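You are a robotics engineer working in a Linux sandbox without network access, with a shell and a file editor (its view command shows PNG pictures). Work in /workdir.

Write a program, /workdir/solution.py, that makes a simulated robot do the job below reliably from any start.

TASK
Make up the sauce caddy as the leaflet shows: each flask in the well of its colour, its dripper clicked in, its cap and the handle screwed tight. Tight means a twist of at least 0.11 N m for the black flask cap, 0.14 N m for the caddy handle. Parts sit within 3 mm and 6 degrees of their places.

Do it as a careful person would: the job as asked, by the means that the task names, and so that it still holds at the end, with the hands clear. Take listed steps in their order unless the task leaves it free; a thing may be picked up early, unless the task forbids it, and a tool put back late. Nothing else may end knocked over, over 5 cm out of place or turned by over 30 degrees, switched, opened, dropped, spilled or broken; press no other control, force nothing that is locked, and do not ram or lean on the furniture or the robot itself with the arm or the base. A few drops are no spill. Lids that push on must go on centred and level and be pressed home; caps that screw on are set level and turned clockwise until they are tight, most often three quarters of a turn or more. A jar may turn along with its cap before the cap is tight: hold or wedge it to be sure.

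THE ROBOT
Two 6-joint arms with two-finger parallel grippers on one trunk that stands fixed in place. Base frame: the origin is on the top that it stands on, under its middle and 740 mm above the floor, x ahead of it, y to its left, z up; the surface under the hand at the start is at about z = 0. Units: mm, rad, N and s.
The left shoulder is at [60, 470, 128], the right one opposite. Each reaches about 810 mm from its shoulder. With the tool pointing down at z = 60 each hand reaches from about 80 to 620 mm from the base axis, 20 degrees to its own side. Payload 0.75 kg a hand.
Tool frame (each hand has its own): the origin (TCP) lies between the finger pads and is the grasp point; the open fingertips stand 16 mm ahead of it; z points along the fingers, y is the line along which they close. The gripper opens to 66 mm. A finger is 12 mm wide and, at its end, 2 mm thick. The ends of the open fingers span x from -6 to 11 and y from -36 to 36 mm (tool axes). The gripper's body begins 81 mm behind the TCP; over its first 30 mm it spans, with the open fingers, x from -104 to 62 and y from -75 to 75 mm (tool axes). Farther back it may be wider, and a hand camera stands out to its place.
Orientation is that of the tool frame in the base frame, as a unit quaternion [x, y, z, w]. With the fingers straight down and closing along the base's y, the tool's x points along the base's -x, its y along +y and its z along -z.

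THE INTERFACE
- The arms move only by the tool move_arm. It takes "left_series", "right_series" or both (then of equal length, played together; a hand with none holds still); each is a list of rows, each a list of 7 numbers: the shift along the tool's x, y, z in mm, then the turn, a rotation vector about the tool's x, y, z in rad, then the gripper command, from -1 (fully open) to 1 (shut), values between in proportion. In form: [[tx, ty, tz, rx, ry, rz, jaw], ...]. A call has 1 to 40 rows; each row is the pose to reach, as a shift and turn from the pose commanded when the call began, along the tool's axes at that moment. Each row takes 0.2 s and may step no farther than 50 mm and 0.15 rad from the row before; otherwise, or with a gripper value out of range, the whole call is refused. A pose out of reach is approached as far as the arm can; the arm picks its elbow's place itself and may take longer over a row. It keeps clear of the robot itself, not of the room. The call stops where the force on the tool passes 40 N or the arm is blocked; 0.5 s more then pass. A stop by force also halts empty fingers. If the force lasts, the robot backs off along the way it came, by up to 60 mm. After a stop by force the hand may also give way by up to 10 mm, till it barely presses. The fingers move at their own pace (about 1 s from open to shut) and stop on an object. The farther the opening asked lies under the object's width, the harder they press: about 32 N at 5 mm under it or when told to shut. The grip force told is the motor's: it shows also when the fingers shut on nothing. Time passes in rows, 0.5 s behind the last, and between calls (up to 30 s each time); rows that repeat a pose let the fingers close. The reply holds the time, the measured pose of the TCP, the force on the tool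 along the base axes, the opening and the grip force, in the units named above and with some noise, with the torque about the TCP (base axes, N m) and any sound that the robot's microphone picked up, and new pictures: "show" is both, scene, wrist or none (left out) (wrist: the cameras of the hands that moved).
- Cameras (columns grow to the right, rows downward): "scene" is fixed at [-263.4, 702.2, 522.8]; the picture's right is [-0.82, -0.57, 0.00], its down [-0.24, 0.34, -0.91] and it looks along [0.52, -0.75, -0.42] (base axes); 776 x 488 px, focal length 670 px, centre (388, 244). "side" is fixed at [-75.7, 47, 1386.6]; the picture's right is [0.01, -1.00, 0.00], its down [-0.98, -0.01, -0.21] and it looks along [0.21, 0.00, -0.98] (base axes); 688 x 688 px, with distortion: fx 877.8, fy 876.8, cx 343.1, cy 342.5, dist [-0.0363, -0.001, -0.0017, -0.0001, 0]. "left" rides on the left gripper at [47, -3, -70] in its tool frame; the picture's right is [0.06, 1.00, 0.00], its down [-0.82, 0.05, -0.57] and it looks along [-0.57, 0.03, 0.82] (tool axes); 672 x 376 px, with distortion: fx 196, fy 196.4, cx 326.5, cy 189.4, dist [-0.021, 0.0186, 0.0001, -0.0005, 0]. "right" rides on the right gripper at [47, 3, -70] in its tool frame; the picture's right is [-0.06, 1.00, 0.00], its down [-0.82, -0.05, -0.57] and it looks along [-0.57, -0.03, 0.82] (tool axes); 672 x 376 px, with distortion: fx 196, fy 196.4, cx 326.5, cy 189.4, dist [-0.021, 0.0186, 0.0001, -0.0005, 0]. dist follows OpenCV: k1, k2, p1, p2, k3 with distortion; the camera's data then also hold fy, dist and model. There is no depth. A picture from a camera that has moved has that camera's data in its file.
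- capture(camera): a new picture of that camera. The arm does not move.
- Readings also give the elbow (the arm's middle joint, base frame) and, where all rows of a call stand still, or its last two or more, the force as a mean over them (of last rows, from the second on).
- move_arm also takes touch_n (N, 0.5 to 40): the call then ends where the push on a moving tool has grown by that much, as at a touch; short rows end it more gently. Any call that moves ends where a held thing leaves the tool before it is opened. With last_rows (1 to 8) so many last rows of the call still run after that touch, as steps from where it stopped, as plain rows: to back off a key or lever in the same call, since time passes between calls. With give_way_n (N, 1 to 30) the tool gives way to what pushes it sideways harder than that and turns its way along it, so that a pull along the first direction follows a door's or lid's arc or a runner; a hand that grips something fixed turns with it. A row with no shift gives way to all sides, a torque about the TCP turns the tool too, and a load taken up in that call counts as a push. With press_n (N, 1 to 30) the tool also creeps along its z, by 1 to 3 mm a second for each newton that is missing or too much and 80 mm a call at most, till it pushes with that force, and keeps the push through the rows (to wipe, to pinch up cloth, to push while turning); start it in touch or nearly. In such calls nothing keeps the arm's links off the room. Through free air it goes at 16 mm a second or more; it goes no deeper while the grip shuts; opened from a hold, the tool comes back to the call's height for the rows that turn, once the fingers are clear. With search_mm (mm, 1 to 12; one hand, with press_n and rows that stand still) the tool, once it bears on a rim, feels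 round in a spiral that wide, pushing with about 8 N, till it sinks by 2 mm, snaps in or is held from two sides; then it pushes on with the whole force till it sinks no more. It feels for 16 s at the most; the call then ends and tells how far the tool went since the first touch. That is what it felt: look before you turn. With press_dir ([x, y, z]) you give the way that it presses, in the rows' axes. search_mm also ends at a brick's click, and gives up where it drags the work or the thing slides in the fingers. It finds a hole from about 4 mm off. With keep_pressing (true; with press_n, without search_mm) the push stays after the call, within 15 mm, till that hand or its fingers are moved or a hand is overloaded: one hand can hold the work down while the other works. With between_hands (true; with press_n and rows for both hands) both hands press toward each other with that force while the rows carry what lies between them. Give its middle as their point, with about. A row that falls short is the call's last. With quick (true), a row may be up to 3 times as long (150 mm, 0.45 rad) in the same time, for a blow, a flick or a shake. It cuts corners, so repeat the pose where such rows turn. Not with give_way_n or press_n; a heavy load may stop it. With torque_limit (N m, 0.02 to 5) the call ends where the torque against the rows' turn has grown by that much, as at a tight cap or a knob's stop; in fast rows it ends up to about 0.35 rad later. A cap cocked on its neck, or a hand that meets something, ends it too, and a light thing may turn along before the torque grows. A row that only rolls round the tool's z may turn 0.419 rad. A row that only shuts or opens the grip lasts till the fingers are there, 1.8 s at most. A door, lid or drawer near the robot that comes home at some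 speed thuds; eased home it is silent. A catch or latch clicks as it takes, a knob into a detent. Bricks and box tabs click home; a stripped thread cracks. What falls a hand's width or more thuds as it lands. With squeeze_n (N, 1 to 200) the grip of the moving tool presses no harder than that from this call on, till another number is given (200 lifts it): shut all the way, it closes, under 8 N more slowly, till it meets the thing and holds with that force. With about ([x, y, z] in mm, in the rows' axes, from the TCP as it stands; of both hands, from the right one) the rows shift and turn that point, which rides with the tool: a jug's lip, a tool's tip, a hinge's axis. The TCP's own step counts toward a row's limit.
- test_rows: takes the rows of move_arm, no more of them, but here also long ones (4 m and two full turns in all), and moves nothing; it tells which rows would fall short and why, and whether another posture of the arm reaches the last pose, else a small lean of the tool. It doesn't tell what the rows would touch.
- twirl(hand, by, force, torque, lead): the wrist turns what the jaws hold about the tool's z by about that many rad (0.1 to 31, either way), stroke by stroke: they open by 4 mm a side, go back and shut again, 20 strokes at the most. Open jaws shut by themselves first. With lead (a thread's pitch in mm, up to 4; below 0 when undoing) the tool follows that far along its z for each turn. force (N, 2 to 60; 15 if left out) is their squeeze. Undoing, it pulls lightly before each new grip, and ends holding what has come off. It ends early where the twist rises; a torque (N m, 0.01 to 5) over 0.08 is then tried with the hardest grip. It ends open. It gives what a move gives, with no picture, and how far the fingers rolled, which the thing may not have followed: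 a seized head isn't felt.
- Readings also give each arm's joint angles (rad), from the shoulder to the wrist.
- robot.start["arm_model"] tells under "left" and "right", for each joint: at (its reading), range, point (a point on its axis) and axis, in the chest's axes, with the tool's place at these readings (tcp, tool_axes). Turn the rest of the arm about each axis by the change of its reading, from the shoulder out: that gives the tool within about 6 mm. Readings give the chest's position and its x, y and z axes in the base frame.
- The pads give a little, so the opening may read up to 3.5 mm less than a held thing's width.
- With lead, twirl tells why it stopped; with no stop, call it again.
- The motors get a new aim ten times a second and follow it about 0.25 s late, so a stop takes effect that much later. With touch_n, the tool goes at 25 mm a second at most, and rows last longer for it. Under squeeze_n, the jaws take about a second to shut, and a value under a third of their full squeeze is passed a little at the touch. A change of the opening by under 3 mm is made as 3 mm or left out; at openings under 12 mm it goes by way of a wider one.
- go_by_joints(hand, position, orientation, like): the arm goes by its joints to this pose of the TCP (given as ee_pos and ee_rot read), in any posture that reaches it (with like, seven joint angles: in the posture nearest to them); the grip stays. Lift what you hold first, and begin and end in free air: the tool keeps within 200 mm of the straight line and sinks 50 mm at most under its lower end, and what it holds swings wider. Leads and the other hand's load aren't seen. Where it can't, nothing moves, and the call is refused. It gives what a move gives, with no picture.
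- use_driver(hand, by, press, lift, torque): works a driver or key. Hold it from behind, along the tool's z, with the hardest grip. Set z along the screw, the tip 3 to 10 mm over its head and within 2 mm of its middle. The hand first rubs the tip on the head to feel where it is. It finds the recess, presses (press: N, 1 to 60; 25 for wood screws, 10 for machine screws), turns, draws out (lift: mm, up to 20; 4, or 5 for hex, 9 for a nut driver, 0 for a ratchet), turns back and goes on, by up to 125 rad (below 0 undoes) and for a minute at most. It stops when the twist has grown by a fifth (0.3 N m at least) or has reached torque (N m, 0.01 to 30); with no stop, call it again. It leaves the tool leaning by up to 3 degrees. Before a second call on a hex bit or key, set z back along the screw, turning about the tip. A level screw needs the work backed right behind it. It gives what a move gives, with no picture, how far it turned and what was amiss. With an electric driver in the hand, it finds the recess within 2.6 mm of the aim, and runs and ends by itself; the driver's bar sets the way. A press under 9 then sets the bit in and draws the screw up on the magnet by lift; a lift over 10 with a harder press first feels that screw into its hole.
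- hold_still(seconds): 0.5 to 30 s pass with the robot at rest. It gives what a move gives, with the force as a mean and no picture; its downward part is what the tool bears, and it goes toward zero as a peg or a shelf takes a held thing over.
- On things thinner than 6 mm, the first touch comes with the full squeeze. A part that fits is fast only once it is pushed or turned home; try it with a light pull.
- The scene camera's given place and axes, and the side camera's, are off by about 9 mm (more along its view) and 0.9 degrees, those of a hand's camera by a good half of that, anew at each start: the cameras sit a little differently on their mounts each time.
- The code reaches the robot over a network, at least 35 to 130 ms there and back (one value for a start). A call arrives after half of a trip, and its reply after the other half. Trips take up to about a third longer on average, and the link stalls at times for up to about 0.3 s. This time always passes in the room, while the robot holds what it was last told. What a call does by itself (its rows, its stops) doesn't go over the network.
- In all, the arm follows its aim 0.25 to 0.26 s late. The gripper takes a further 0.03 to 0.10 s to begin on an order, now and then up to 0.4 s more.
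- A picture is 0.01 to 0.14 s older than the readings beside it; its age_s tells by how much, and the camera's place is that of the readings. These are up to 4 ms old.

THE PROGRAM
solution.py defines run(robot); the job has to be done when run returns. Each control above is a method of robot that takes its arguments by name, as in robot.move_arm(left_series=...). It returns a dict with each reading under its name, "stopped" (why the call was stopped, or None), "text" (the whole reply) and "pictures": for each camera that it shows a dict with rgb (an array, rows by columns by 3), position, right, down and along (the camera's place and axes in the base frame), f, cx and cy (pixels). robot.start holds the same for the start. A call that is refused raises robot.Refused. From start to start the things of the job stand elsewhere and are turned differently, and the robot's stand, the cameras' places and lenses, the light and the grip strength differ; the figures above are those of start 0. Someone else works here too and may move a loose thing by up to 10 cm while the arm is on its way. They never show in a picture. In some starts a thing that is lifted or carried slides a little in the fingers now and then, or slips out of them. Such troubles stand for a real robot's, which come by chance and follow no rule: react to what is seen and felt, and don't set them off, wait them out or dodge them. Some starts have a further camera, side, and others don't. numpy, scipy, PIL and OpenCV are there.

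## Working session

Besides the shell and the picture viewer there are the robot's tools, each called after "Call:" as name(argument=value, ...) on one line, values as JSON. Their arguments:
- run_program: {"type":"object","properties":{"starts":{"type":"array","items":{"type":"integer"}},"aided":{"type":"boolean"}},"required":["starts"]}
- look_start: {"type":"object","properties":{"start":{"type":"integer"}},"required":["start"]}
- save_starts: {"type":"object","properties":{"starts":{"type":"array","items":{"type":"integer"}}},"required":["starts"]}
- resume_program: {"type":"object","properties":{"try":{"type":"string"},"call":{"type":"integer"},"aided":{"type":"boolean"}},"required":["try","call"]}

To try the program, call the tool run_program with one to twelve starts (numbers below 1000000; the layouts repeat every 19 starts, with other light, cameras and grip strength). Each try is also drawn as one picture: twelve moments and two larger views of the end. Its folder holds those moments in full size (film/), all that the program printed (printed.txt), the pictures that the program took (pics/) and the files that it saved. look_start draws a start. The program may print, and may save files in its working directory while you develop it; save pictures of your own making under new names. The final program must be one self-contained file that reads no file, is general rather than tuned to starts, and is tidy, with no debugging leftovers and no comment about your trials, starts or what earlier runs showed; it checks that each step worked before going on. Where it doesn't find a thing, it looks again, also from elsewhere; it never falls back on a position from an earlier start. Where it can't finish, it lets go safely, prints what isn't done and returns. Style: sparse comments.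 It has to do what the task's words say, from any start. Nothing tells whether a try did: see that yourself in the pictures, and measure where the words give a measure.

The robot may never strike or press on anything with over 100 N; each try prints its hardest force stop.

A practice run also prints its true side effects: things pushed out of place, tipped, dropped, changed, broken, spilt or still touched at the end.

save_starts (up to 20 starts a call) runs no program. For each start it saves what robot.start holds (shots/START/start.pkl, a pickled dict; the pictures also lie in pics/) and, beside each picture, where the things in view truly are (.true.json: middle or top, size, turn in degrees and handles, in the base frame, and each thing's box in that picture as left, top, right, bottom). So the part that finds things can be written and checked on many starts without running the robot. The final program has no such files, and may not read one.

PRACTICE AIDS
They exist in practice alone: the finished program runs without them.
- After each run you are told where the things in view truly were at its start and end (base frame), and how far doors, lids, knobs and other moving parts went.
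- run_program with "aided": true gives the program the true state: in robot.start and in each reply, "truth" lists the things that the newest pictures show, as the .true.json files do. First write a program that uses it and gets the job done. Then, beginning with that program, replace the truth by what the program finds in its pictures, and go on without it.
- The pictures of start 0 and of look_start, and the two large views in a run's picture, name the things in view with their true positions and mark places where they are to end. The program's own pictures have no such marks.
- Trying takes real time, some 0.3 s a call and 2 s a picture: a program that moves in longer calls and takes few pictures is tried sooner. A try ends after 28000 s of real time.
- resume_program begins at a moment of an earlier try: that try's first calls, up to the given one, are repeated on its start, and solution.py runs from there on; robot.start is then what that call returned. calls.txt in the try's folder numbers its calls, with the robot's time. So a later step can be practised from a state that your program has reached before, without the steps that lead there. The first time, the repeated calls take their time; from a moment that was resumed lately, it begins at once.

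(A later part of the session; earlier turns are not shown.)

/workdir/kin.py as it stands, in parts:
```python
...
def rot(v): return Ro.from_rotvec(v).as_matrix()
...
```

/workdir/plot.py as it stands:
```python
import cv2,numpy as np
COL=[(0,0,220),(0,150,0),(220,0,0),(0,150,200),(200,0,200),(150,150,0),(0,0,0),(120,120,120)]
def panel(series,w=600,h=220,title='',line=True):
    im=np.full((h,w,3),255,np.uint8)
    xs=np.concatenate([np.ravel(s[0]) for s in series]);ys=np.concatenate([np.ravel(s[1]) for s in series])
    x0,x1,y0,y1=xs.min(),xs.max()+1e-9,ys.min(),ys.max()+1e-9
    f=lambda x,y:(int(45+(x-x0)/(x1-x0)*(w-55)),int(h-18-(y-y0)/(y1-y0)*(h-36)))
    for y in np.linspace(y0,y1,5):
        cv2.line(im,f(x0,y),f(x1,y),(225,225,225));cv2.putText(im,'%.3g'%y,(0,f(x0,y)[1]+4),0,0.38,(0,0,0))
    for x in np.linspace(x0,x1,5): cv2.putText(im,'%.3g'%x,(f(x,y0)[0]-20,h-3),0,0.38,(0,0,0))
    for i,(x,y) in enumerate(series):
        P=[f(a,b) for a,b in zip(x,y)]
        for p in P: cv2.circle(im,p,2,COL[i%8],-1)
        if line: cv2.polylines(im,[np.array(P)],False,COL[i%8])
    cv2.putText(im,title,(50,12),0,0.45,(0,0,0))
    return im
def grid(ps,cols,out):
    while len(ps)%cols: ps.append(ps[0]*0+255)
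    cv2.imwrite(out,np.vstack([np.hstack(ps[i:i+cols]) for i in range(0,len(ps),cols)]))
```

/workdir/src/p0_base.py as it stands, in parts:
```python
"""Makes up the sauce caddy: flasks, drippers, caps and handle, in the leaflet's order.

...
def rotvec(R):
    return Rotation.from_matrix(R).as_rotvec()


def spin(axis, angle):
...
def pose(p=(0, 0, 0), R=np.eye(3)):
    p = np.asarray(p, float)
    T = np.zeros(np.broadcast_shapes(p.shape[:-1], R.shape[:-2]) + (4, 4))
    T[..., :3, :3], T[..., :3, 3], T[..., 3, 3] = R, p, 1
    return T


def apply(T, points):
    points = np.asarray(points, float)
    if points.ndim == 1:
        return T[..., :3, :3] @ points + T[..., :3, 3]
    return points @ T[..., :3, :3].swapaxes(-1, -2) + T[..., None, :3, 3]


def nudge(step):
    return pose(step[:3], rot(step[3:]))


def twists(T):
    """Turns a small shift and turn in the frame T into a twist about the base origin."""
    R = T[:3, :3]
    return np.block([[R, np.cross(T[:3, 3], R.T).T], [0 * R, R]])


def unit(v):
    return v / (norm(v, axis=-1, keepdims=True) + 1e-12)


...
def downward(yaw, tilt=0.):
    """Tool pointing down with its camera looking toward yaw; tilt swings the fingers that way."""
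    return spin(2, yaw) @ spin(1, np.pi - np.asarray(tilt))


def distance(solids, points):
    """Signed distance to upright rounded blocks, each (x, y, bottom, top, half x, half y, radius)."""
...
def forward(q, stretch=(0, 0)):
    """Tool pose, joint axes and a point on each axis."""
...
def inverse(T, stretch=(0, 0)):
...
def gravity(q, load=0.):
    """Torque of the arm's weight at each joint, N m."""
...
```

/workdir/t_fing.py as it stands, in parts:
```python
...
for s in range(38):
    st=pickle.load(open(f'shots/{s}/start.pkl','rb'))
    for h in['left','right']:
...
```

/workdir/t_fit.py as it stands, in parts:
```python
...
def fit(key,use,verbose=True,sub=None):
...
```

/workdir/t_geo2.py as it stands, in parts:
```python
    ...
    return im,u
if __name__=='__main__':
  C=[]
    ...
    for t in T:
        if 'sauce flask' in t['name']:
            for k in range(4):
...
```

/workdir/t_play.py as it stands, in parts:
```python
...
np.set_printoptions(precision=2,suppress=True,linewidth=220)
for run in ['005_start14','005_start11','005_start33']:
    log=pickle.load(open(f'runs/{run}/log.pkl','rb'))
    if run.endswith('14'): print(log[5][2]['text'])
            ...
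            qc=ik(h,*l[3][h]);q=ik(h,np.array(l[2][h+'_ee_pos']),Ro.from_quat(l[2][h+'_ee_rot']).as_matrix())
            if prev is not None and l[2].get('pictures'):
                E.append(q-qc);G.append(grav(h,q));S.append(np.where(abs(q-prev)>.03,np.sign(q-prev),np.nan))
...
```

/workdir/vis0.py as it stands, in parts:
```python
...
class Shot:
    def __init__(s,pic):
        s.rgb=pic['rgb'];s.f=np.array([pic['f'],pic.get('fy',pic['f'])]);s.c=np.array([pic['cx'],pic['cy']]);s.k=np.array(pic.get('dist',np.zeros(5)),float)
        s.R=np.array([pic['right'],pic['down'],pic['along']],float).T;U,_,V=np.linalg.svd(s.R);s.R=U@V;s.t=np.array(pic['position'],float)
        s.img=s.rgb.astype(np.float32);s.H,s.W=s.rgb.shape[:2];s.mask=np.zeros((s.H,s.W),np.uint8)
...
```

View /workdir/v/a.png

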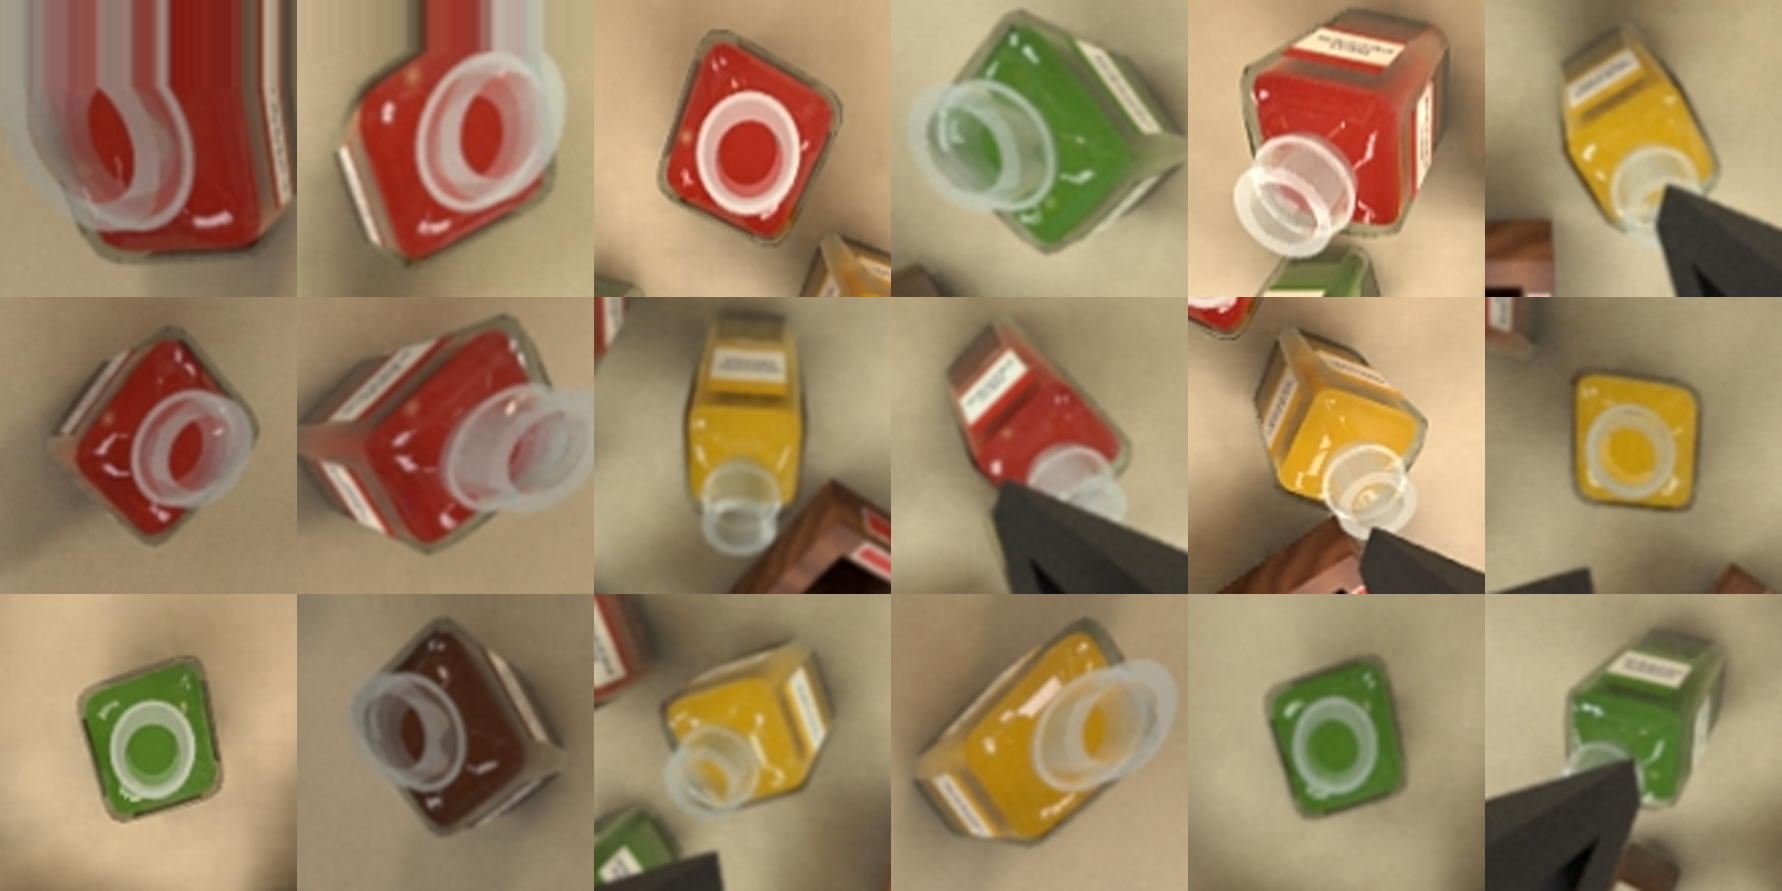

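```bash
cd /workdir/src && cat > p1_models.py <<'EOF'
# ---------------------------------------------------------------- shapes of the parts

# How an edge looks: weights on (outside - inside) of R, G, B, and whether it is a thin line.
DARK, PALE = (.33, .34, .33, 0), (0, 0, -1, 0)
WOOD, HOLE, TINTED = (0, .5, .5, 0), (1, 0, 0, 0), (0, 0, 1, 0)
WARM, LINE = (-1.2, 0, 1.6, 0), (0, 0, 1, 1)
FINE = 0.5


def segment(a, b, trim=0.):
    a, b = np.array(a, float), np.array(b, float)
    along = unit(b - a)
    return a + np.arange(trim + FINE / 2, norm(b - a) - trim, FINE)[:, None] * along, along


def perimeter(hx, hy, radius):
    """Points round a rounded rectangle, with their outward normals."""
    points, normals = [], []
    for k in range(4):
        a, b = ((hx, hy), (hy, hx))[k % 2]
        run = np.arange(radius - b + FINE / 2, b - radius, FINE)
        count = int(radius * np.pi / 2 / FINE)
        angle = np.r_[0 * run, (np.arange(count) + .5) * np.pi / 2 / max(count, 1)]
        n = spin(2, angle)[..., 0]
        p = np.c_[0 * angle + a - radius, np.r_[run, np.full(count, b - radius)], 0 * angle] + radius * n
        points.append(p @ spin(2, k * np.pi / 2).T)
        normals.append(n @ spin(2, k * np.pi / 2).T)
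    return np.vstack(points), np.vstack(normals)


def strokes(points, along, out, look):
    return np.hstack([np.broadcast_to(part, (len(points), np.shape(part)[-1])) for part in (points, along, out, look)])


def disc(radius, bottom, top):
    return 0, 0, bottom, top, radius, radius, radius


class Model:
    """Solids for hiding and clearance; outlines and flat marks for tracking."""

    def __init__(self, solids, outlines=(), marks=(), lines=()):
        self.solids, self.lines = solids, list(lines)
        self.outlines = [(solid, *perimeter(*solid[4:]), look) for solid, look in outlines]
        self.marks = []
        for place, size, look in marks:
            p, n = perimeter(*size)
            R = place[:3, :3]
            self.marks.append((place, strokes(apply(place, p), np.cross(Z, n) @ R.T, n @ R.T, look)))
        corners = np.array([(x + s * hx, y + s * hy, z) for x, y, low, high, hx, hy, _ in solids
                            for s, z in ((-1, low), (1, high))] or [(0, 0, 0)])
        self.middle = (corners.min(0) + corners.max(0)) / 2
        self.size = norm(corners.max(0) - self.middle)

    def edges(self, eye):
        """Rows of point, tangent, outward direction and look, as seen from the eye."""
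        found = self.lines + [mark for place, mark in self.marks
                              if unit(eye - place[:3, 3]) @ place[:3, 2] > 0.25]
        for (x, y, bottom, top, *_), p, n, look in self.outlines:
            p = p + (x, y, 0)
            facing = ((eye - p) * n).sum(1) > 0
            for z, up in ((bottom, -1), (top, 1)):
                rim = facing != (up * (eye[2] - z) > 0)
                found.append(strokes(p[rim] + z * Z, np.cross(Z, n[rim]), n[rim] + up * Z, look))
            for i in np.flatnonzero(facing != np.roll(facing, 1)):
                corner = (p[i] + p[i - 1]) / 2
                found.append(strokes(*segment(corner + bottom * Z, corner + top * Z), n[i] + n[i - 1], look))
        return np.vstack(found)


def finger_model(opening):
    lines = []
    for side in (-1, 1):
        y = side * (opening / 2 - 0.13)
        lines += [strokes(*segment((9.38, y + side * 1.415, 16), (17.4, y + side * 16.6, -22), 3), X + Z, DARK),
                  strokes(*segment((-0.56, y, 16), (9.38, y, 16), 1.5), -side * Y, DARK),
                  strokes(*segment((-0.56, y, 16), (-15.14, y + side * 3.5, -30), 3), -side * Y, DARK)]
    return Model([], lines=lines)


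WELLS = {'red': (-37, 37), 'yellow': (37, 37), 'green': (-37, -37), 'brown': (37, -37)}
CADDY_TOP, WELL_FLOOR = 40., 6.
FLASK_TOP = 124.
SOCKETS = (-84, -42, 0, 42)

CADDY = Model(
    [(0, 0, 0, CADDY_TOP, 74, 74, 0)], [((0, 0, 0, CADDY_TOP, 74, 74, 0), WOOD)],
    [(pose((x, y, CADDY_TOP)), (21.8, 21.8, 0), HOLE) for x, y in WELLS.values()]
    + [(pose((x, np.sign(y) * 66.9, CADDY_TOP + .2)), (15.8, 4.9, 0), LINE) for x, y in WELLS.values()]
    + [(pose((0, 0, CADDY_TOP)), (4.3, 4.3, 4.3), HOLE)])
FLASK = Model(
    [(0, 0, 0, 88, 21, 21, 8), disc(11, 88, FLASK_TOP)], [((0, 0, 4, 88, 19, 19, 6), TINTED)],
    [(pose(R=spin(2, k * np.pi / 2)) @ pose((21, 0, 57), spin(1, np.pi / 2)), (13.5, 13, 0), PALE) for k in range(4)])
HOLDER = Model(
    [(0, 0, 0, 4, 104, 28, 0), (0, 0, 0, 30, 104, 18, 0)],
    [((0, 0, 0, 4, 104, 28, 0), WARM), ((0, 0, 0, 30, 104, 18, 0), WARM)],
    [(pose((84, 0, 30)), (5, 5, 5), HOLE)])
DRIPPER = Model([disc(10.5, 0, 2), disc(6, 0, 12)], [(disc(10.5, 0, 2), PALE)])
CAP = Model([disc(14.5, 0, 32)], [(disc(14.5, 0, 32), DARK)])
HANDLE = Model([disc(4, 0, 11), disc(5, 11, 146), disc(15, 146, 173)],
               [(disc(4, 0, 11), TINTED), (disc(5, 11, 146), TINTED), (disc(15, 146, 173), TINTED)])


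EOF
cat > p2_vision.py <<'EOF'
# ---------------------------------------------------------------- seeing

def sample(image, pixels):
    flat = pixels.reshape(-1, 2).astype(np.float32)
    padded = np.vstack([flat, np.zeros((1024 - len(flat) % 1024, 2), np.float32)]).reshape(-1, 1024, 2)
    values = cv2.remap(image, padded, None, cv2.INTER_LINEAR, borderMode=cv2.BORDER_REPLICATE)
    return values.reshape(-1, *image.shape[2:])[:len(flat)].reshape(pixels.shape[:-1] + image.shape[2:])


class Shot:
    """A hand camera's picture, scaled so that the table top is about (1, 1, 1)."""

    def __init__(self, arm, picture):
        self.arm, self.rgb, self.opening = arm, picture['rgb'], arm.opening
        self.focal = np.array([picture['f'], picture.get('fy', picture['f'])])
        self.centre = np.array([picture['cx'], picture['cy']])
        self.lens = picture.get('dist', np.zeros(5))
        self.q = inverse(inv(arm.stand) @ camera_pose(picture) @ inv(arm.mount))
        self.blurs = {}
        self.cover()

    def image(self, blur=0):
        if blur not in self.blurs:
            image = (self.rgb / self.arm.table_colour).astype(np.float32)
            self.blurs[blur] = cv2.GaussianBlur(image, (0, 0), blur) if blur else image
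        return self.blurs[blur]

    def pixels(self, points):
        depth = np.maximum(points[..., 2], 1e-3)
        x, y = np.clip(points[..., 0] / depth, -4, 4), np.clip(points[..., 1] / depth, -4, 4)
        k1, k2, p1, p2, k3 = self.lens
        r = x * x + y * y
        gain = 1 + r * (k1 + r * (k2 + r * k3))
        return np.stack([x * gain + 2 * p1 * x * y + p2 * (r + 2 * x * x),
                         y * gain + p1 * (r + 2 * y * y) + 2 * p2 * x * y], -1) * self.focal + self.centre

    def cover(self):
        """Masks the picture's border and the fingers."""
        mask = np.zeros(self.rgb.shape[:2], np.uint8)
        for side in (-1, 1):
            y = side * self.opening / 2
            corners = [(-15.14, y + side * 3.5, -30), (-0.56, y, 16), (9.38, y, 16), (9.38, y + side * 1.4, 16),
                       (17.4, y + side * 16.6, -22)]
            u = self.pixels(apply(inv(self.arm.eye()), corners))
            below = u[0] + 3 * (u[0] - u[1])
            outline = np.vstack([below, u, u[-1] + (side * 700, -25), below + (side * 900, 0)])
            cv2.fillPoly(mask, [np.round(outline).astype(np.int32)], 1)
        mask[[0, -1]] = mask[:, [0, -1]] = 1
        self.free = cv2.distanceTransform(1 - mask, cv2.DIST_L2, 3)

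    def shows(self, points, margin=3):
        return (points[..., 2] > 15) & (sample(self.free, self.pixels(points)) > margin)


def camera_pose(picture):
    axes = np.array([picture['right'], picture['down'], picture['along']], float).T
    return pose(picture['position'], Rotation.from_matrix(axes).as_matrix())


def hidden(points, blockers):
    """Which points, in camera axes, lie behind one of the (pose, model) blockers."""
    back = np.r_[2.5, 4, 6, 8.5, np.arange(11, 220, 4)]
    rays = points[:, None] - unit(points)[:, None] * np.minimum(back, norm(points, axis=1)[:, None])[..., None]
    result = np.zeros(len(points), bool)
    for place, model in blockers:
        middle = apply(place, model.middle)
        near = (norm(np.cross(unit(points), middle), axis=1) < model.size) & ~result
        if near.any():
            result[near] = (distance(model.solids, apply(inv(place), rays[near])) < -0.4).any(1)
    return result


class Edges:
    """The edge points of a model that a shot should show when the model is at this place."""

    def __init__(self, shot, model, place, blockers, spacing):
        eye = inv(place)[:3, 3]
        rows = model.edges(eye)
        u = shot.pixels(apply(place, rows[:, :3]))
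        along = shot.pixels(apply(place, rows[:, :3] + FINE * rows[:, 3:6])) - u
        walked = np.cumsum(np.minimum(norm(along, axis=1), spacing)) // spacing
        keep = np.diff(walked, prepend=0) > 0
        seen = apply(place, rows[keep, :3])
        shown = shot.shows(seen) if model.solids else (u[keep] > 3).all(1)
        shown[shown] = ~hidden(seen[shown], blockers + [(place, model)])
        keep[keep] = shown
        rows, self.u, self.along = rows[keep], u[keep], unit(along[keep])
        self.points, self.weights, self.thin = rows[:, :3], rows[:, 9:12], rows[:, 12] > 0
        self.in_view = shown.mean() if len(shown) else 0.
        motion = np.stack([shot.pixels(apply(place, self.points + .01 * d)) - self.u for d in (X, Y, Z)], 1) / .01
        normal = self.along[:, ::-1] * (-1, 1)
        self.normal = normal * np.sign(np.einsum('ni,nij,nj->n', rows[:, 6:9], motion, normal))[:, None]
        slope = np.einsum('nij,nj->ni', motion, self.normal)
        self.jacobian = np.hstack([slope, np.cross(self.points, slope)])

    def contrast(self, shot, places, scale):
        """How well the picture fits each of many nearby places, at a coarse scale."""
        pick = np.flatnonzero(~self.thin)
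        pick = pick[::1 + len(pick) // 70]
        u, image, reach = shot.pixels(apply(places, self.points[pick])), shot.image(scale / 2), scale * self.normal[pick]
        step = ((sample(image, u + reach) - sample(image, u - reach)) * self.weights[pick]).sum(-1)
        return np.tanh(step / 0.3).mean(-1)

    def search(self, shot, reach):
        """Offset in pixels to the best edge along each normal, and whether there is one."""
        s = np.arange(-reach - 2.5, reach + 2.6, .5)
        line = self.u[:, None] + self.normal[:, None] * s[:, None]
        profile = sum(sample(shot.image(), line + self.along[:, None] * a) for a in (-1, 0, 1)) / 3
        f = (profile * self.weights[:, None]).sum(-1)
        response = np.where(self.thin[:, None], f[:, 4:-4] - (f[:, :-8] + f[:, 8:]) / 2,
                            (f[:, 6:-2] + f[:, 5:-3] - f[:, 3:-5] - f[:, 2:-6]) / 2)
        a, b, c, s = response[:, :-2], response[:, 1:-1], response[:, 2:], s[5:-5]
        strength = np.where((b >= a) & (b >= c) & (b > 0.03), np.sqrt(abs(b)), 0) * np.exp(-.5 * (s / reach) ** 2)
        best = np.arange(len(f)), strength.argmax(1)
        a, b, c = a[best], b[best], c[best]
        return s[best[1]] + np.clip(.25 * (a - c) / np.minimum(a - 2 * b + c, -1e-6), -.5, .5), strength[best] > 0


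class Match:
    """Fits a model to a shot, from a place in camera axes with the given covariance."""

    def __init__(self, shot, model, place, covariance, blockers):
        self.step, self.share, self.count = np.zeros(6), 0., 0
        edges = Edges(shot, model, place, blockers, 3)
        self.in_view = edges.in_view
        if len(edges.u) < 10:
            return
        covariance = covariance + np.diag([.15] * 3 + [.001] * 3) ** 2
        spread = np.sqrt(((edges.jacobian @ covariance) * edges.jacobian).sum(1).mean())
        if spread > 1.2 and not edges.thin.all():
            self.step = self.roam(shot, edges, place, covariance, spread)
        for reach in (5, 3, 2, 2) if spread > 0.7 else (3, 2):
            edges = Edges(shot, model, place @ nudge(self.step), blockers, 2.5)
            self.in_view, self.count = edges.in_view, len(edges.u)
            if self.count < 10:
                return
            offset, found = edges.search(shot, reach)
            self.solve(edges, offset, found, covariance, reach)
        self.edges, self.offset = edges, offset
        self.surprise = self.step @ np.linalg.solve(covariance, self.step)

    @staticmethod
    def roam(shot, edges, place, covariance, spread):
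        random, root = np.random.default_rng(0), np.linalg.cholesky(covariance)
        best, width = np.zeros((1, 6)), 1.5
        while True:
            count = int(np.clip(300 * spread * width, 400, 3000))
            draws = np.vstack([best, best[random.integers(len(best), size=count)] + width * random.normal(size=(count, 6))])
            steps = draws @ root.T
            scale = float(np.clip(round(spread * width / 4), 2, 6))
            score = edges.contrast(shot, place @ pose(steps[:, :3], rot(steps[:, 3:])), scale)
            best = draws[np.argsort(0.003 * (draws ** 2).sum(1) - score)[:12]]
            width *= 0.35
            if spread * width < 0.8:
                return root @ best[0]

    def solve(self, edges, offset, found, covariance, reach):
        # A common inward or outward bias of each kind of edge is estimated along and dropped.
        _, kind = np.unique(edges.weights @ (1, 3, 7) + edges.thin, return_inverse=True)
        J = np.hstack([edges.jacobian, np.eye(kind.max() + 1)[kind]])
        prior = np.eye(J.shape[1]) / 0.4 ** 2
        prior[:6, :6] = inv(covariance)
        target, residual = offset + edges.jacobian @ self.step, offset
        noise = 0.3 ** 2 * max(1, len(J) / 40)
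        for limit in np.geomspace(2. * reach, max(1., .4 * reach), 6):
            weight = found * np.clip(1 - (residual / limit) ** 2, 0, 1) ** 2 / noise
            normal = J.T @ (J * weight[:, None]) + prior
            solution = np.linalg.solve(normal, J.T @ (weight * target))
            residual = target - J @ solution
        self.step, self.share = solution[:6], (found & (abs(residual) < 0.7)).mean()
        total = inv(inv(normal)[:6, :6])
        self.information, self.pull = total - prior[:6, :6], total @ self.step
        self.residual, self.found = residual, found


class Belief:
    """The joint covariance of all arms and things."""

    def __init__(self):
        self.P, self.members = np.zeros((0, 0)), []

    def enrol(self, member, sigma):
        member.slot = slice(len(self.P), len(self.P) + len(sigma))
        self.P = np.pad(self.P, (0, len(sigma)))
        self.P[member.slot, member.slot] = np.diag(sigma) ** 2
        self.members.append(member)

    def fade(self, slot, keep, covariance):
        self.P[slot] *= keep
        self.P[:, slot] *= keep
        self.P[slot, slot] += covariance

    def fuse(self, H, match):
        floor = np.diag([.08] * 3 + [.0008] * 3) ** 2
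        gain = self.P @ H.T @ inv(np.eye(6) + match.information @ (H @ self.P @ H.T + floor))
        change = gain @ match.pull
        self.P -= gain @ match.information @ H @ self.P
        self.P = (self.P + self.P.T) / 2
        for member in self.members:
            member.correct(change[member.slot])


def level(shift, turn, tip=0.0005, rise=0.05):
    return np.array([shift, shift, rise, tip, tip, turn])


class Thing:
    """A part, placed on the table (no parent), in a hand or on another part."""

    def __init__(self, belief, name, model):
        self.belief, self.name, self.model = belief, name, model
        self.parent, self.local = None, None
        belief.enrol(self, np.zeros(6))

    def put(self, local, sigma, parent=None):
        self.parent, self.local = parent, local
        self.belief.fade(self.slot, 0, 0)
        self.loosen(sigma)

    def covariance(self, sigma):
        axes = np.kron(np.eye(2), self.local[:3, :3].T)
        return axes @ np.diag(sigma) ** 2 @ axes.T

    def loosen(self, sigma):
        """Allows for a move of about sigma, in the parent's axes."""
        self.belief.fade(self.slot, 1, self.covariance(sigma))

    def correct(self, change):
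        if self.local is not None:
            self.local = self.local @ nudge(change)

    def place(self):
        return self.parent.place() @ self.local if self.parent else self.local

    def jacobian(self):
        J = self.parent.jacobian() if self.parent else np.zeros((6, len(self.belief.P)))
        J[:, self.slot] = twists(self.place())
        return J

    def rides_on(self, other):
        return self is other or self.parent is other or isinstance(self.parent, Thing) and self.parent.rides_on(other)


EOF
cat > p3_arm.py <<'EOF'
# ---------------------------------------------------------------- the arms

OFFSET, DRIFT, SAG, STAND, STRETCH, MOUNT = (slice(*s) for s in ((0, 6), (6, 12), (12, 18), (18, 24), (24, 26), (26, 32)))
DRIFT_SIGMA = np.array([.001, .001, .001, .002, .002, .002])
ARM_SIGMA = np.r_[.012, .012, .012, .04, .015, .04, DRIFT_SIGMA, 0, .0012, .0012, .003, .003, 0,
                  [1.5] * 3, [.006] * 3, 1.5, 1.5, 5, 3.5, 6, [.006] * 3]
DROOP = 0.0027
FRICTION = np.array([.0045, .010, .007, .002, .003, .005])
OPEN = 66.


class Arm:
    """Joint values are always as the robot reads them; poses are true ones."""

    def __init__(self, robot, belief, name):
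        self.robot, self.belief, self.name = robot, belief, name
        self.side = 1 if name == 'left' else -1
        self.stand = pose((60, 470 * self.side, 128))
        self.error = np.zeros(len(ARM_SIGMA))
        belief.enrol(self, ARM_SIGMA)
        self.mount = inv(self.read_pose(robot.start)) @ camera_pose(robot.start['pictures'][name])
        self.table_colour = np.array([150., 140., 110.])
        self.jaw, self.load, self.slack = -1., 0., np.zeros(6)
        self.read(robot.start)
        self.q_seen = self.q

    def read_pose(self, reply):
        return pose(reply[self.name + '_ee_pos'], Rotation.from_quat(reply[self.name + '_ee_rot']).as_matrix())

    def read(self, reply):
        self.reply, self.opening = reply, reply[self.name + '_width']
        self.q = inverse(inv(self.stand) @ self.read_pose(reply))
        return reply

    def correct(self, change):
        self.error += change

    def bend(self, q):
        return self.error[OFFSET] + self.error[DRIFT] + self.error[SAG] * gravity(q, self.load)

    def base(self):
        return self.stand @ nudge(self.error[STAND])

    def place(self, q=None):
        q = self.q if q is None else q
        return self.base() @ forward(q + self.bend(q), self.error[STRETCH])[0]

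    def solve(self, T):
        q = inverse(inv(self.base()) @ T, self.error[STRETCH])
        return q - self.bend(q)

    def eye(self):
        return self.mount @ nudge(self.error[MOUNT])

    def jacobian(self, camera=False):
        base = self.base()
        T, axes, points = forward(self.q + self.bend(self.q), self.error[STRETCH])
        axes, points = axes @ base[:3, :3].T, apply(base, points)
        joints = np.vstack([np.cross(points, axes).T, axes.T])
        links = np.vstack([unit(points[2:4] - points[1:3]).T, np.zeros((3, 2))])
        J = np.zeros((6, len(self.belief.P)))
        J[:, self.slot] = np.hstack([joints, joints, joints * gravity(self.q, self.load), twists(base), links,
                                     twists(base @ T @ self.eye()) * camera])
        return J

    def stand_as_in(self, shot):
        """The part of the arm's error that changes with posture fades with the way gone."""
        keep = np.exp(-norm(shot.q - self.q_seen) / 0.6)
        self.q = self.q_seen = shot.q
        self.error[DRIFT] *= keep
        slot = slice(self.slot.start + DRIFT.start, self.slot.start + DRIFT.stop)
        self.belief.fade(slot, keep, (1 - keep ** 2) * np.diag(DRIFT_SIGMA) ** 2)

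    def shoot(self):
        return Shot(self, self.robot.capture(camera=self.name)['pictures'][self.name])

    def aim(self, q, slack):
        """The pose to command so that the soft joints come to rest at q."""
        q = q - DROOP * gravity(q, self.load) + FRICTION * slack
        q[..., 2] = np.maximum(q[..., 2], BEND + .03)
        return forward(q)[0]

    def send(self, steps, **options):
        rows = [[*map(float, T[:3, 3]), *map(float, rotvec(T[:3, :3])), float(self.jaw)] for T in steps]
        return self.read(self.robot.move_arm(**{self.name + '_series': rows}, **options))

    def follow(self, path, **options):
        """Runs through joint values, one row each; returns why it stopped early, if it did."""
        path = np.asarray(path)
        while len(path):
            start, last, aims = inv(self.aim(self.q, self.slack)), self.q, []
            for q in path[:40]:
                self.slack = np.clip(self.slack + (q - last) / 0.001, -1, 1)
                last = q
                aims.append(start @ self.aim(q, self.slack))
            stopped = self.send(aims, **options)['stopped']
            if stopped:
                return stopped
            path = path[40:]

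    def pace(self, stations, speed):
        """Cuts a dense joint path into rows of at most speed mm, easing in and out."""
        T = forward(stations)[0]
        turn = rotvec(T[:-1, :3, :3].swapaxes(1, 2) @ T[1:, :3, :3])
        cost = np.max([norm(np.diff(T[:, :3, 3], axis=0), axis=1) / speed, norm(turn, axis=1) / 0.10,
                       abs(np.diff(stations, axis=0)).max(1) / 0.14], 0)
        gone = np.r_[0, np.cumsum(cost + 1e-9)]
        ramp = np.ones(int(np.ceil(gone[-1])))
        if gone[-1] > 1:
            ramp = np.r_[.35, ramp, .35, .12]
        marks = np.cumsum(ramp) / ramp.sum() * gone[-1]
        return np.stack([np.interp(marks, gone, stations[:, j]) for j in range(6)], 1)

    def joint_line(self, *ends):
        return np.vstack([np.linspace(a, b, 2 + int(abs(b - a).max() / .03)) for a, b in zip(ends, ends[1:])])

    def tool_line(self, start, goal):
        share = np.linspace(0, 1, 3 + int(norm(goal[:3, 3] - start[:3, 3]) / 6))[:, None]
        turn = rotvec(start[:3, :3].T @ goal[:3, :3])
        return self.solve(pose(start[:3, 3] + share * (goal[:3, 3] - start[:3, 3]), start[:3, :3] @ rot(share * turn)))

    def slide(self, goal, speed=25, **options):
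        return self.follow(self.pace(self.tool_line(self.place(), goal), speed), **options)

    def grip(self, opening, **options):
        self.jaw = float(np.clip(1 - 2 * opening / OPEN, -1, 1))
        self.send([np.eye(4)], **options)


EOF
cd .. && cat > t_core.py <<'EOF'
import pickle,sys,time
for f in ['p0_base','p1_models','p2_vision','p3_arm']: exec(open(f'src/{f}.py').read())
np.set_printoptions(precision=2,suppress=True,linewidth=220)
class R: pass
def measure(B,shot,thing,things):
    arm=shot.arm;cam=arm.place()@arm.eye();T=thing.place()
    H=inv(twists(T))@(thing.jacobian()-arm.jacobian(True))
    m=Match(shot,thing.model,inv(cam)@T,H@B.P@H.T,[(inv(cam)@t.place(),t.model) for t in things if t is not thing])
    return m,H
def truth_pose(t):
    return pose([*t['centre'][:2],0],spin(2,np.radians(t['yaw'])))
if __name__=='__main__':
  for run in ['005_start14','005_start11','005_start33']:
    log=pickle.load(open(f'runs/{run}/log.pkl','rb'));r=R();r.start=log[0][2];B=Belief()
    tr={t['name']:t for t in r.start['truth']}
    caddy=Thing(B,'caddy',CADDY);caddy.put(truth_pose(tr['sauce caddy']),level(.4,.006))
    things=[caddy]
    for n,t in tr.items():
        if 'sauce flask' in n: f=Thing(B,n,FLASK);f.put(truth_pose(t),level(1,.02));things.append(f)
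    for h in ['right','left']:
        arm=Arm(r,B,h);shots=[Shot(arm,l[2]['pictures'][h]) for l in log[1:] if h in l[2].get('pictures',{})]
        arm.table_colour=np.median(np.vstack([s.rgb[s.free>5][::50] for s in shots]),0)
        fg=Thing(B,'f',finger_model(66));fg.put(np.eye(4),np.zeros(6),arm)
        t0=time.time();out=[]
        for i,s in enumerate(shots):
            arm.stand_as_in(s)
            if i<3:
                m,H=measure(B,s,fg,[]);B.fuse(H,m);print('fingers',m.count,'%.2f'%m.share,arm.error[MOUNT]*[1,1,1,1e3,1e3,1e3])
            s.cover()
            m,H=measure(B,s,caddy,things)
            if m.share>.4: B.fuse(H,m)
            out.append('%d/%.2f/%.0f/%.1f'%(m.count,m.share,getattr(m,'surprise',-1),norm(m.step[:3])))
        print(run,h,time.time()-t0,' '.join(out[:14]),np.median([float(o.split('/')[2]) for o in out]),arm.error[OFFSET]*1e3)
EOF
python t_core.py
```

```text
fingers 187 0.91 [-1.87 -5.67  8.06 -3.86 -6.42 -5.54]
fingers 188 0.95 [-2.05 -5.62  8.09 -3.26 -4.96 -5.53]
fingers 188 1.00 [-1.99 -5.64  8.13 -3.3  -5.77 -5.65]
005_start14 right 0.8676028251647949 319/0.91/6/21.9 286/0.90/1/1.1 566/0.79/5/3.3 341/0.88/1/1.0 420/0.85/0/0.5 279/0.94/1/1.4 287/0.91/0/0.6 340/0.91/1/0.7 262/0.94/0/0.6 289/0.90/0/0.6 292/0.87/0/0.2 387/0.87/0/0.5 353/0.87/1/1.2 272/0.94/0/0.7 0.0 [  7.22   7.1    2.99 -47.22  17.83 -49.41]
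fingers 129 0.88 [  2.21  -0.32 -11.18   0.47   7.85   4.25]
fingers 129 0.98 [  2.23  -0.21 -11.21   1.52   7.08   4.  ]
fingers 129 0.75 [  2.17  -0.27 -11.06   1.52   7.62   4.12]
005_start14 left 0.6670193672180176 238/0.95/2/9.9 324/0.91/1/1.6 217/0.92/0/0.6 288/0.91/1/1.6 337/0.88/0/0.8 286/0.93/1/1.0 488/0.84/1/0.8 415/0.94/2/1.5 438/0.85/1/1.2 241/0.90/0/0.4 414/0.86/1/0.7 258/0.90/0/0.6 384/0.89/0/0.2 379/0.90/0/0.3 0.0 [  4.27   6.21  -0.78 -22.43   7.67  24.42]
fingers 126 0.95 [  2.31  -0.46 -14.05   3.34   2.75  -4.62]
fingers 126 1.00 [  2.25  -0.43 -13.97   3.91   3.18  -4.59]
fingers 126 0.96 [  2.19  -0.43 -13.98   3.88   3.69  -4.46]
005_start11 right 0.7221879959106445 284/0.96/2/10.7 283/0.96/1/2.7 542/0.88/1/1.8 262/0.95/1/1.5 401/0.88/1/1.0 227/0.92/0/0.3 287/0.95/0/0.7 296/0.95/0/0.2 342/0.93/1/0.8 321/0.95/0/0.3 286/0.92/0/0.7 289/0.94/0/0.7 326/0.95/1/0.7 331/0.96/0/0.4 0.0 [ -9.4    0.47   3.46  26.19  -3.63 -45.26]
fingers 171 0.82 [ 2.83  2.39  6.57  4.17 -0.06  7.56]
fingers 172 0.98 [2.78 2.29 6.79 4.24 0.47 7.84]
fingers 172 0.92 [2.69 2.25 6.86 4.24 1.44 8.01]
005_start11 left 0.7751455307006836 339/0.94/2/8.9 477/0.84/1/1.0 298/0.89/1/1.4 406/0.93/1/1.2 453/0.89/0/0.3 280/0.95/0/1.0 391/0.82/0/0.5 405/0.95/0/0.3 415/0.88/0/0.4 290/0.94/0/0.4 553/0.85/1/1.1 341/0.94/0/0.2 491/0.87/0/0.2 347/0.91/1/0.9 0.0 [  9.51  -3.48  -0.99 -29.2   17.18   8.22]
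fingers 162 0.93 [ 3.69 -4.5   1.36 -7.07  1.6   4.74]
fingers 162 0.97 [ 3.6  -4.58  1.39 -8.19  2.73  5.05]
fingers 163 0.96 [ 3.7  -4.67  1.42 -9.32  1.76  5.06]
005_start33 right 0.767462968826294 324/0.93/5/20.2 282/0.93/3/2.4 552/0.81/4/2.9 344/0.90/1/1.3 406/0.84/1/1.1 219/0.95/1/1.4 285/0.94/0/0.2 260/0.92/0/0.5 274/0.93/1/0.8 253/0.93/0/0.5 293/0.92/0/0.5 387/0.91/0/0.3 332/0.92/1/1.0 322/0.89/0/0.6 0.0 [  6.78   6.42   4.2  -46.48  16.7  -50.  ]
fingers 191 0.94 [ -6.21 -10.32   8.75  12.33  12.22  -5.35]
fingers 190 0.87 [ -6.21 -10.24   8.53  12.93  12.32  -5.57]
fingers 190 0.88 [ -6.28 -10.18   8.48  13.88  13.08  -5.57]
005_start33 left 0.756904125213623 277/0.88/22/22.8 313/0.86/30/7.2 297/0.85/6/2.7 291/0.89/4/2.7 343/0.94/7/3.4 334/0.89/12/5.6 495/0.89/16/4.5 458/0.49/8/3.8 475/0.88/3/2.2 322/0.84/3/2.4 432/0.80/30/6.2 223/0.89/4/1.9 387/0.87/6/2.1 363/0.86/10/2.3 5.0 [  9.66   0.01 -14.26 -30.09  16.21  36.89]
```

```bash
cd /workdir && sed -i 's/1.5, 1.5, 5, 3.5, 6, \[.006\] \* 3\]/1.5, 1.5, [5.5] * 3, [.007] * 3]/' src/p3_arm.py && python - <<'EOF'
import pickle
for run in ['005_start14','005_start11','005_start33']:
    log=pickle.load(open(f'runs/{run}/log.pkl','rb'))
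    seen={}
    for i,l in enumerate(log):
        for t in l[2].get('truth',[]):
            k=(t['name'],tuple(t['centre']),t['yaw'])
            if k not in seen:
                seen[k]=i
                if i>0: print(run,i,k)
    log[3][2]['pictures'].keys()
EOF
python t_core.py | tail -4; python - <<'EOF'
import pickle,numpy as np
from t_fit import *
for run in ['005_start14','005_start33']:
    fit((run,'left'),['off','mount','cad','sag','base','len'])
EOF
```

```text
fingers 134 0.81 [ -5.2   -5.82 -10.04  13.16   5.14   0.93]
fingers 134 0.92 [ -5.25  -5.66 -10.07  14.38   5.39   1.09]
fingers 134 0.83 [ -5.37  -5.65 -10.04  14.28   6.54   1.1 ]
005_start33 left 0.6819121837615967 256/0.94/2/10.1 292/0.92/2/1.9 248/0.95/0/0.3 278/0.90/1/1.3 341/0.93/1/1.2 309/0.93/1/1.4 494/0.89/1/0.8 431/0.90/1/1.4 476/0.87/2/1.5 280/0.93/0/0.5 417/0.85/1/0.8 204/0.93/1/1.2 353/0.94/0/0.1 338/0.92/0/0.3 0.0 [  5.2    5.69  -0.33 -22.89   7.75  26.12]
start14 left chi 1.54 rms [1.35 1.3  0.84 0.24 0.23 0.12]
     off [  6.     9.4    5.95 -22.6    8.48  22.31]
     mount [ 7.49  2.64 -9.21 -5.97 -4.29  2.98]
     cad [ 0.02  0.03 -1.91]
     sag [ 0.   -0.29 -1.97 -1.85  0.05 -1.43]
     base [ 0.93  1.95 -0.19 -3.29 -5.36  0.67]
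     len [0.75 1.35 0.  ]
start33 left chi 1.34 rms [1.35 0.87 0.82 0.15 0.24 0.09]
     off [  6.29   8.94  -0.75 -22.77   7.02  18.56]
     mount [10.8  -5.79 -4.8  -6.45  7.44  3.98]
     cad [ 0.02  0.03 -1.82]
     sag [ 0.   -0.39 -0.01  0.35 -0.87  4.82]
     base [ 0.94  1.73  0.96 -1.24 -5.05  0.7 ]
     len [0.   1.17 0.  ]
```

```bash
cd /workdir && cat > t_fing2.py <<'EOF'
from t_core import *
bad=[];rng0=np.random.default_rng
for s in range(38):
    st=pickle.load(open(f'shots/{s}/start.pkl','rb'));r=R();r.start=st
    for h in['left','right']:
        res=[]
        for seed in range(4):
            np.random.default_rng=lambda k,seed=seed:rng0(seed)
            B=Belief();arm=Arm(r,B,h);sh=Shot(arm,st['pictures'][h]);arm.table_colour=np.median(sh.rgb[sh.free>5][::50],0)
            fg=Thing(B,'f',finger_model(66));fg.put(np.eye(4),np.zeros(6),arm)
            m,H=measure(B,sh,fg,[]);B.fuse(H,m)
            c=m.edges.contrast(sh,(inv(arm.eye()))[None],2.)[0]
            res.append(np.r_[arm.error[MOUNT][:3],m.share,c])
            if len(res)>1 and norm(res[-1][:3]-res[0][:3])>1.5 and len(bad)<3:
                im=sh.rgb[:,:,::-1].copy();im=cv2.resize(im,None,fx=2,fy=2)
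                for u in m.edges.u: cv2.circle(im,tuple(np.round(u*2+.5).astype(int)),1,(0,0,255),-1)
                bad.append(im[150:600,200:1150])
        res=np.array(res)
        if res[:,:3].std(0).max()>.6 or res[:,3].min()<.7: print(s,h,res.ravel())
if bad: cv2.imwrite('v/a.png',np.vstack(bad))
EOF
python t_fing2.py
```

```text
(no output)
```

```bash
cd /workdir && cat > t_x.py <<'EOF'
from t_core import *
log=pickle.load(open('runs/005_start33/log.pkl','rb'));r=R();r.start=log[0][2];ims=[]
for e in ([-6.21,-10.32,8.75,.012,.012,-.005],[-5.2,-5.82,-10.04,.013,.005,.001]):
    B=Belief();arm=Arm(r,B,'left');arm.error[MOUNT]=e
    sh=[Shot(arm,l[2]['pictures']['left']) for l in log[1:] if 'left' in l[2].get('pictures',{})][0]
    E=Edges(sh,finger_model(66),inv(arm.eye()),[],5)
    im=cv2.resize(sh.rgb[:,:,::-1],None,fx=2,fy=2);im=(255*(im/255.)**.6).astype(np.uint8)
    for u in E.u: cv2.circle(im,tuple(np.round(u*2+.5).astype(int)),1,(0,0,255),-1)
    ims.append(im[200:650,150:1250])
cv2.imwrite('v/a.png',np.vstack(ims))
EOF
python t_x.py
```

```text
(no output)
```

View /workdir/v/a.png

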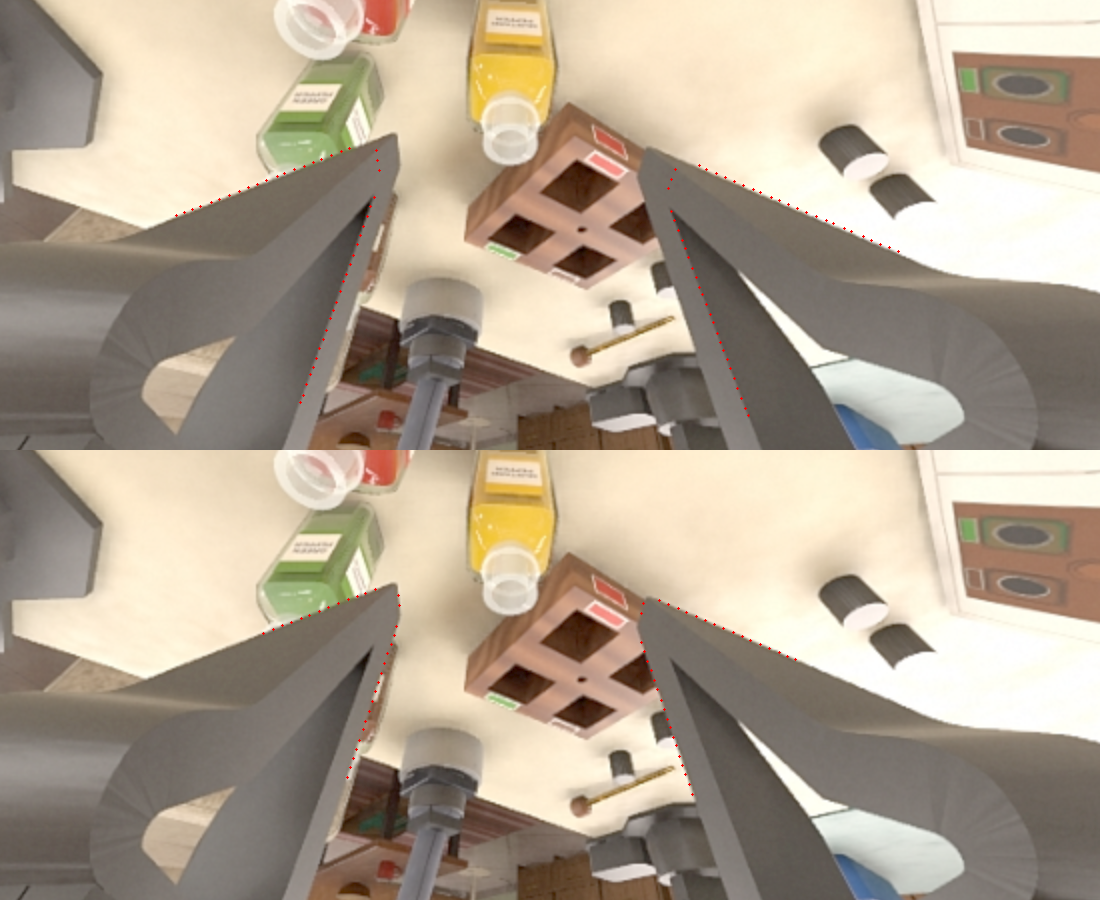

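```bash
cd /workdir && cat > build.py <<'EOF'
import sys,glob
parts=sorted(glob.glob('src/p*.py'))
s=''.join(open(f).read() for f in parts)
for f in sys.argv[1:]: s+='\n\n'+open(f).read()
open('solution.py','w').write(s.rstrip()+'\n')
compile(s,'solution.py','exec')
EOF
mkdir -p exp && cat > exp/e1.py <<'EOF'
import pickle
def run(robot):
    B=Belief();arm=Arm(robot,B,'right');out=[]
    T=pose((330,-120,200),downward(0.9))
    o=robot.go_by_joints(hand='right',position=T[:3,3].tolist(),orientation=Rotation.from_matrix(T[:3,:3]).as_quat().tolist());arm.read(o)
    qc=inverse(inv(arm.stand)@T)
    for j in range(6):
        st=[.0012,.002,.002,.0012,.0012,.002][j]
        for d in [1]*16+[-1]*24+[1]*14:
            q=qc.copy();q[j]+=d*st
            arm.send([inv(forward(qc)[0])@forward(q)[0]]);qc=q
            out.append((j,qc.copy(),arm.q.copy(),arm.reply['t']))
    pickle.dump(out,open('steps.pkl','wb'))
EOF
python build.py exp/e1.py
```

```text
(no output)
```

Call:
run_program(starts=[0])

```text
start 0: the program ran to its end; ended at 251 s after 325 calls; force stops 0; side effects: none; picture: runs/006_start0/film.png
truly, at the start (base frame, mm): sauce caddy middle [281.0, 52.0, 20.0], turned -85.0 degrees; red sauce flask middle [242.0, 180.0, 62.0], turned 144.0 degrees; yellow sauce flask middle [357.0, 323.0, 62.0], turned -52.0 degrees; green sauce flask middle [122.0, 262.0, 62.0], turned -52.0 degrees; brown sauce flask middle [172.0, 355.0, 62.0], turned -129.0 degrees; white dripper middle [295.0, -119.0, 34.0], turned -92.0 degrees; black flask cap middle [139.0, -217.0, 16.0], turned 78.0 degrees; white dripper middle [294.0, -161.0, 34.0], turned -92.0 degrees; black flask cap middle [470.0, -184.0, 16.0], turned 75.0 degrees; white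 dripper middle [293.0, -203.0, 34.0], turned -92.0 degrees; black flask cap middle [382.0, -308.0, 16.0], turned 177.0 degrees; white dripper middle [292.0, -245.0, 34.0], turned -92.0 degrees; black flask cap middle [218.0, -293.0, 16.0], turned -160.0 degrees; caddy handle middle [140.0, -72.0, 10.0], turned 1.0 degrees; dripper holder middle [293.0, -203.0, 15.0], turned -92.0 degrees; leaflet middle [598.0, 141.0, 133.0], turned -86.0 degrees
truly, at the end (base frame, mm): sauce caddy middle [281.0, 52.0, 20.0], turned -85.0 degrees; red sauce flask middle [242.0, 180.0, 62.0], turned 144.0 degrees; yellow sauce flask middle [357.0, 323.0, 62.0], turned -52.0 degrees; green sauce flask middle [122.0, 262.0, 62.0], turned -52.0 degrees; brown sauce flask middle [172.0, 355.0, 62.0], turned -129.0 degrees; white dripper middle [295.0, -119.0, 34.0], turned -92.0 degrees; black flask cap middle [139.0, -217.0, 16.0], turned 78.0 degrees; white dripper middle [294.0, -161.0, 34.0], turned -92.0 degrees; black flask cap middle [470.0, -184.0, 16.0], turned 75.0 degrees; white dripper middle [293.0, -203.0, 34.0], turned -92.0 degrees; black flask cap middle [382.0, -308.0, 16.0], turned 177.0 degrees; white dripper middle [292.0, -245.0, 34.0], turned -92.0 degrees; black flask cap middle [218.0, -293.0, 16.0], turned -160.0 degrees; caddy handle middle [140.0, -72.0, 10.0], turned 1.0 degrees; dripper holder middle [293.0, -203.0, 15.0], turned -92.0 degrees; leaflet middle [598.0, 141.0, 133.0], turned -86.0 degrees
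```

```bash
cd /workdir && python - <<'EOF'
import pickle,numpy as np
from plot import *
D=pickle.load(open('runs/006_start0/steps.pkl','rb'));ps=[]
for j in range(6):
    c=np.array([d[1] for d in D if d[0]==j]);r=np.array([d[2] for d in D if d[0]==j]);n=np.arange(len(c))
    o=[(n,(r[:,k]-r[0,k])*1e3) for k in range(6) if k!=j]
    ps.append(panel([(n,(c[:,j]-c[0,j])*1e3),(n,(r[:,j]-c[0,j])*1e3)]+o,w=650,h=300,title=f'joint {j}'))
grid(ps,2,'v/a.png');print(np.diff([d[3] for d in D])[:10])
EOF
```

```text
[1.  0.7 0.9 0.8 0.7 0.8 0.8 0.7 0.8 0.8]
```

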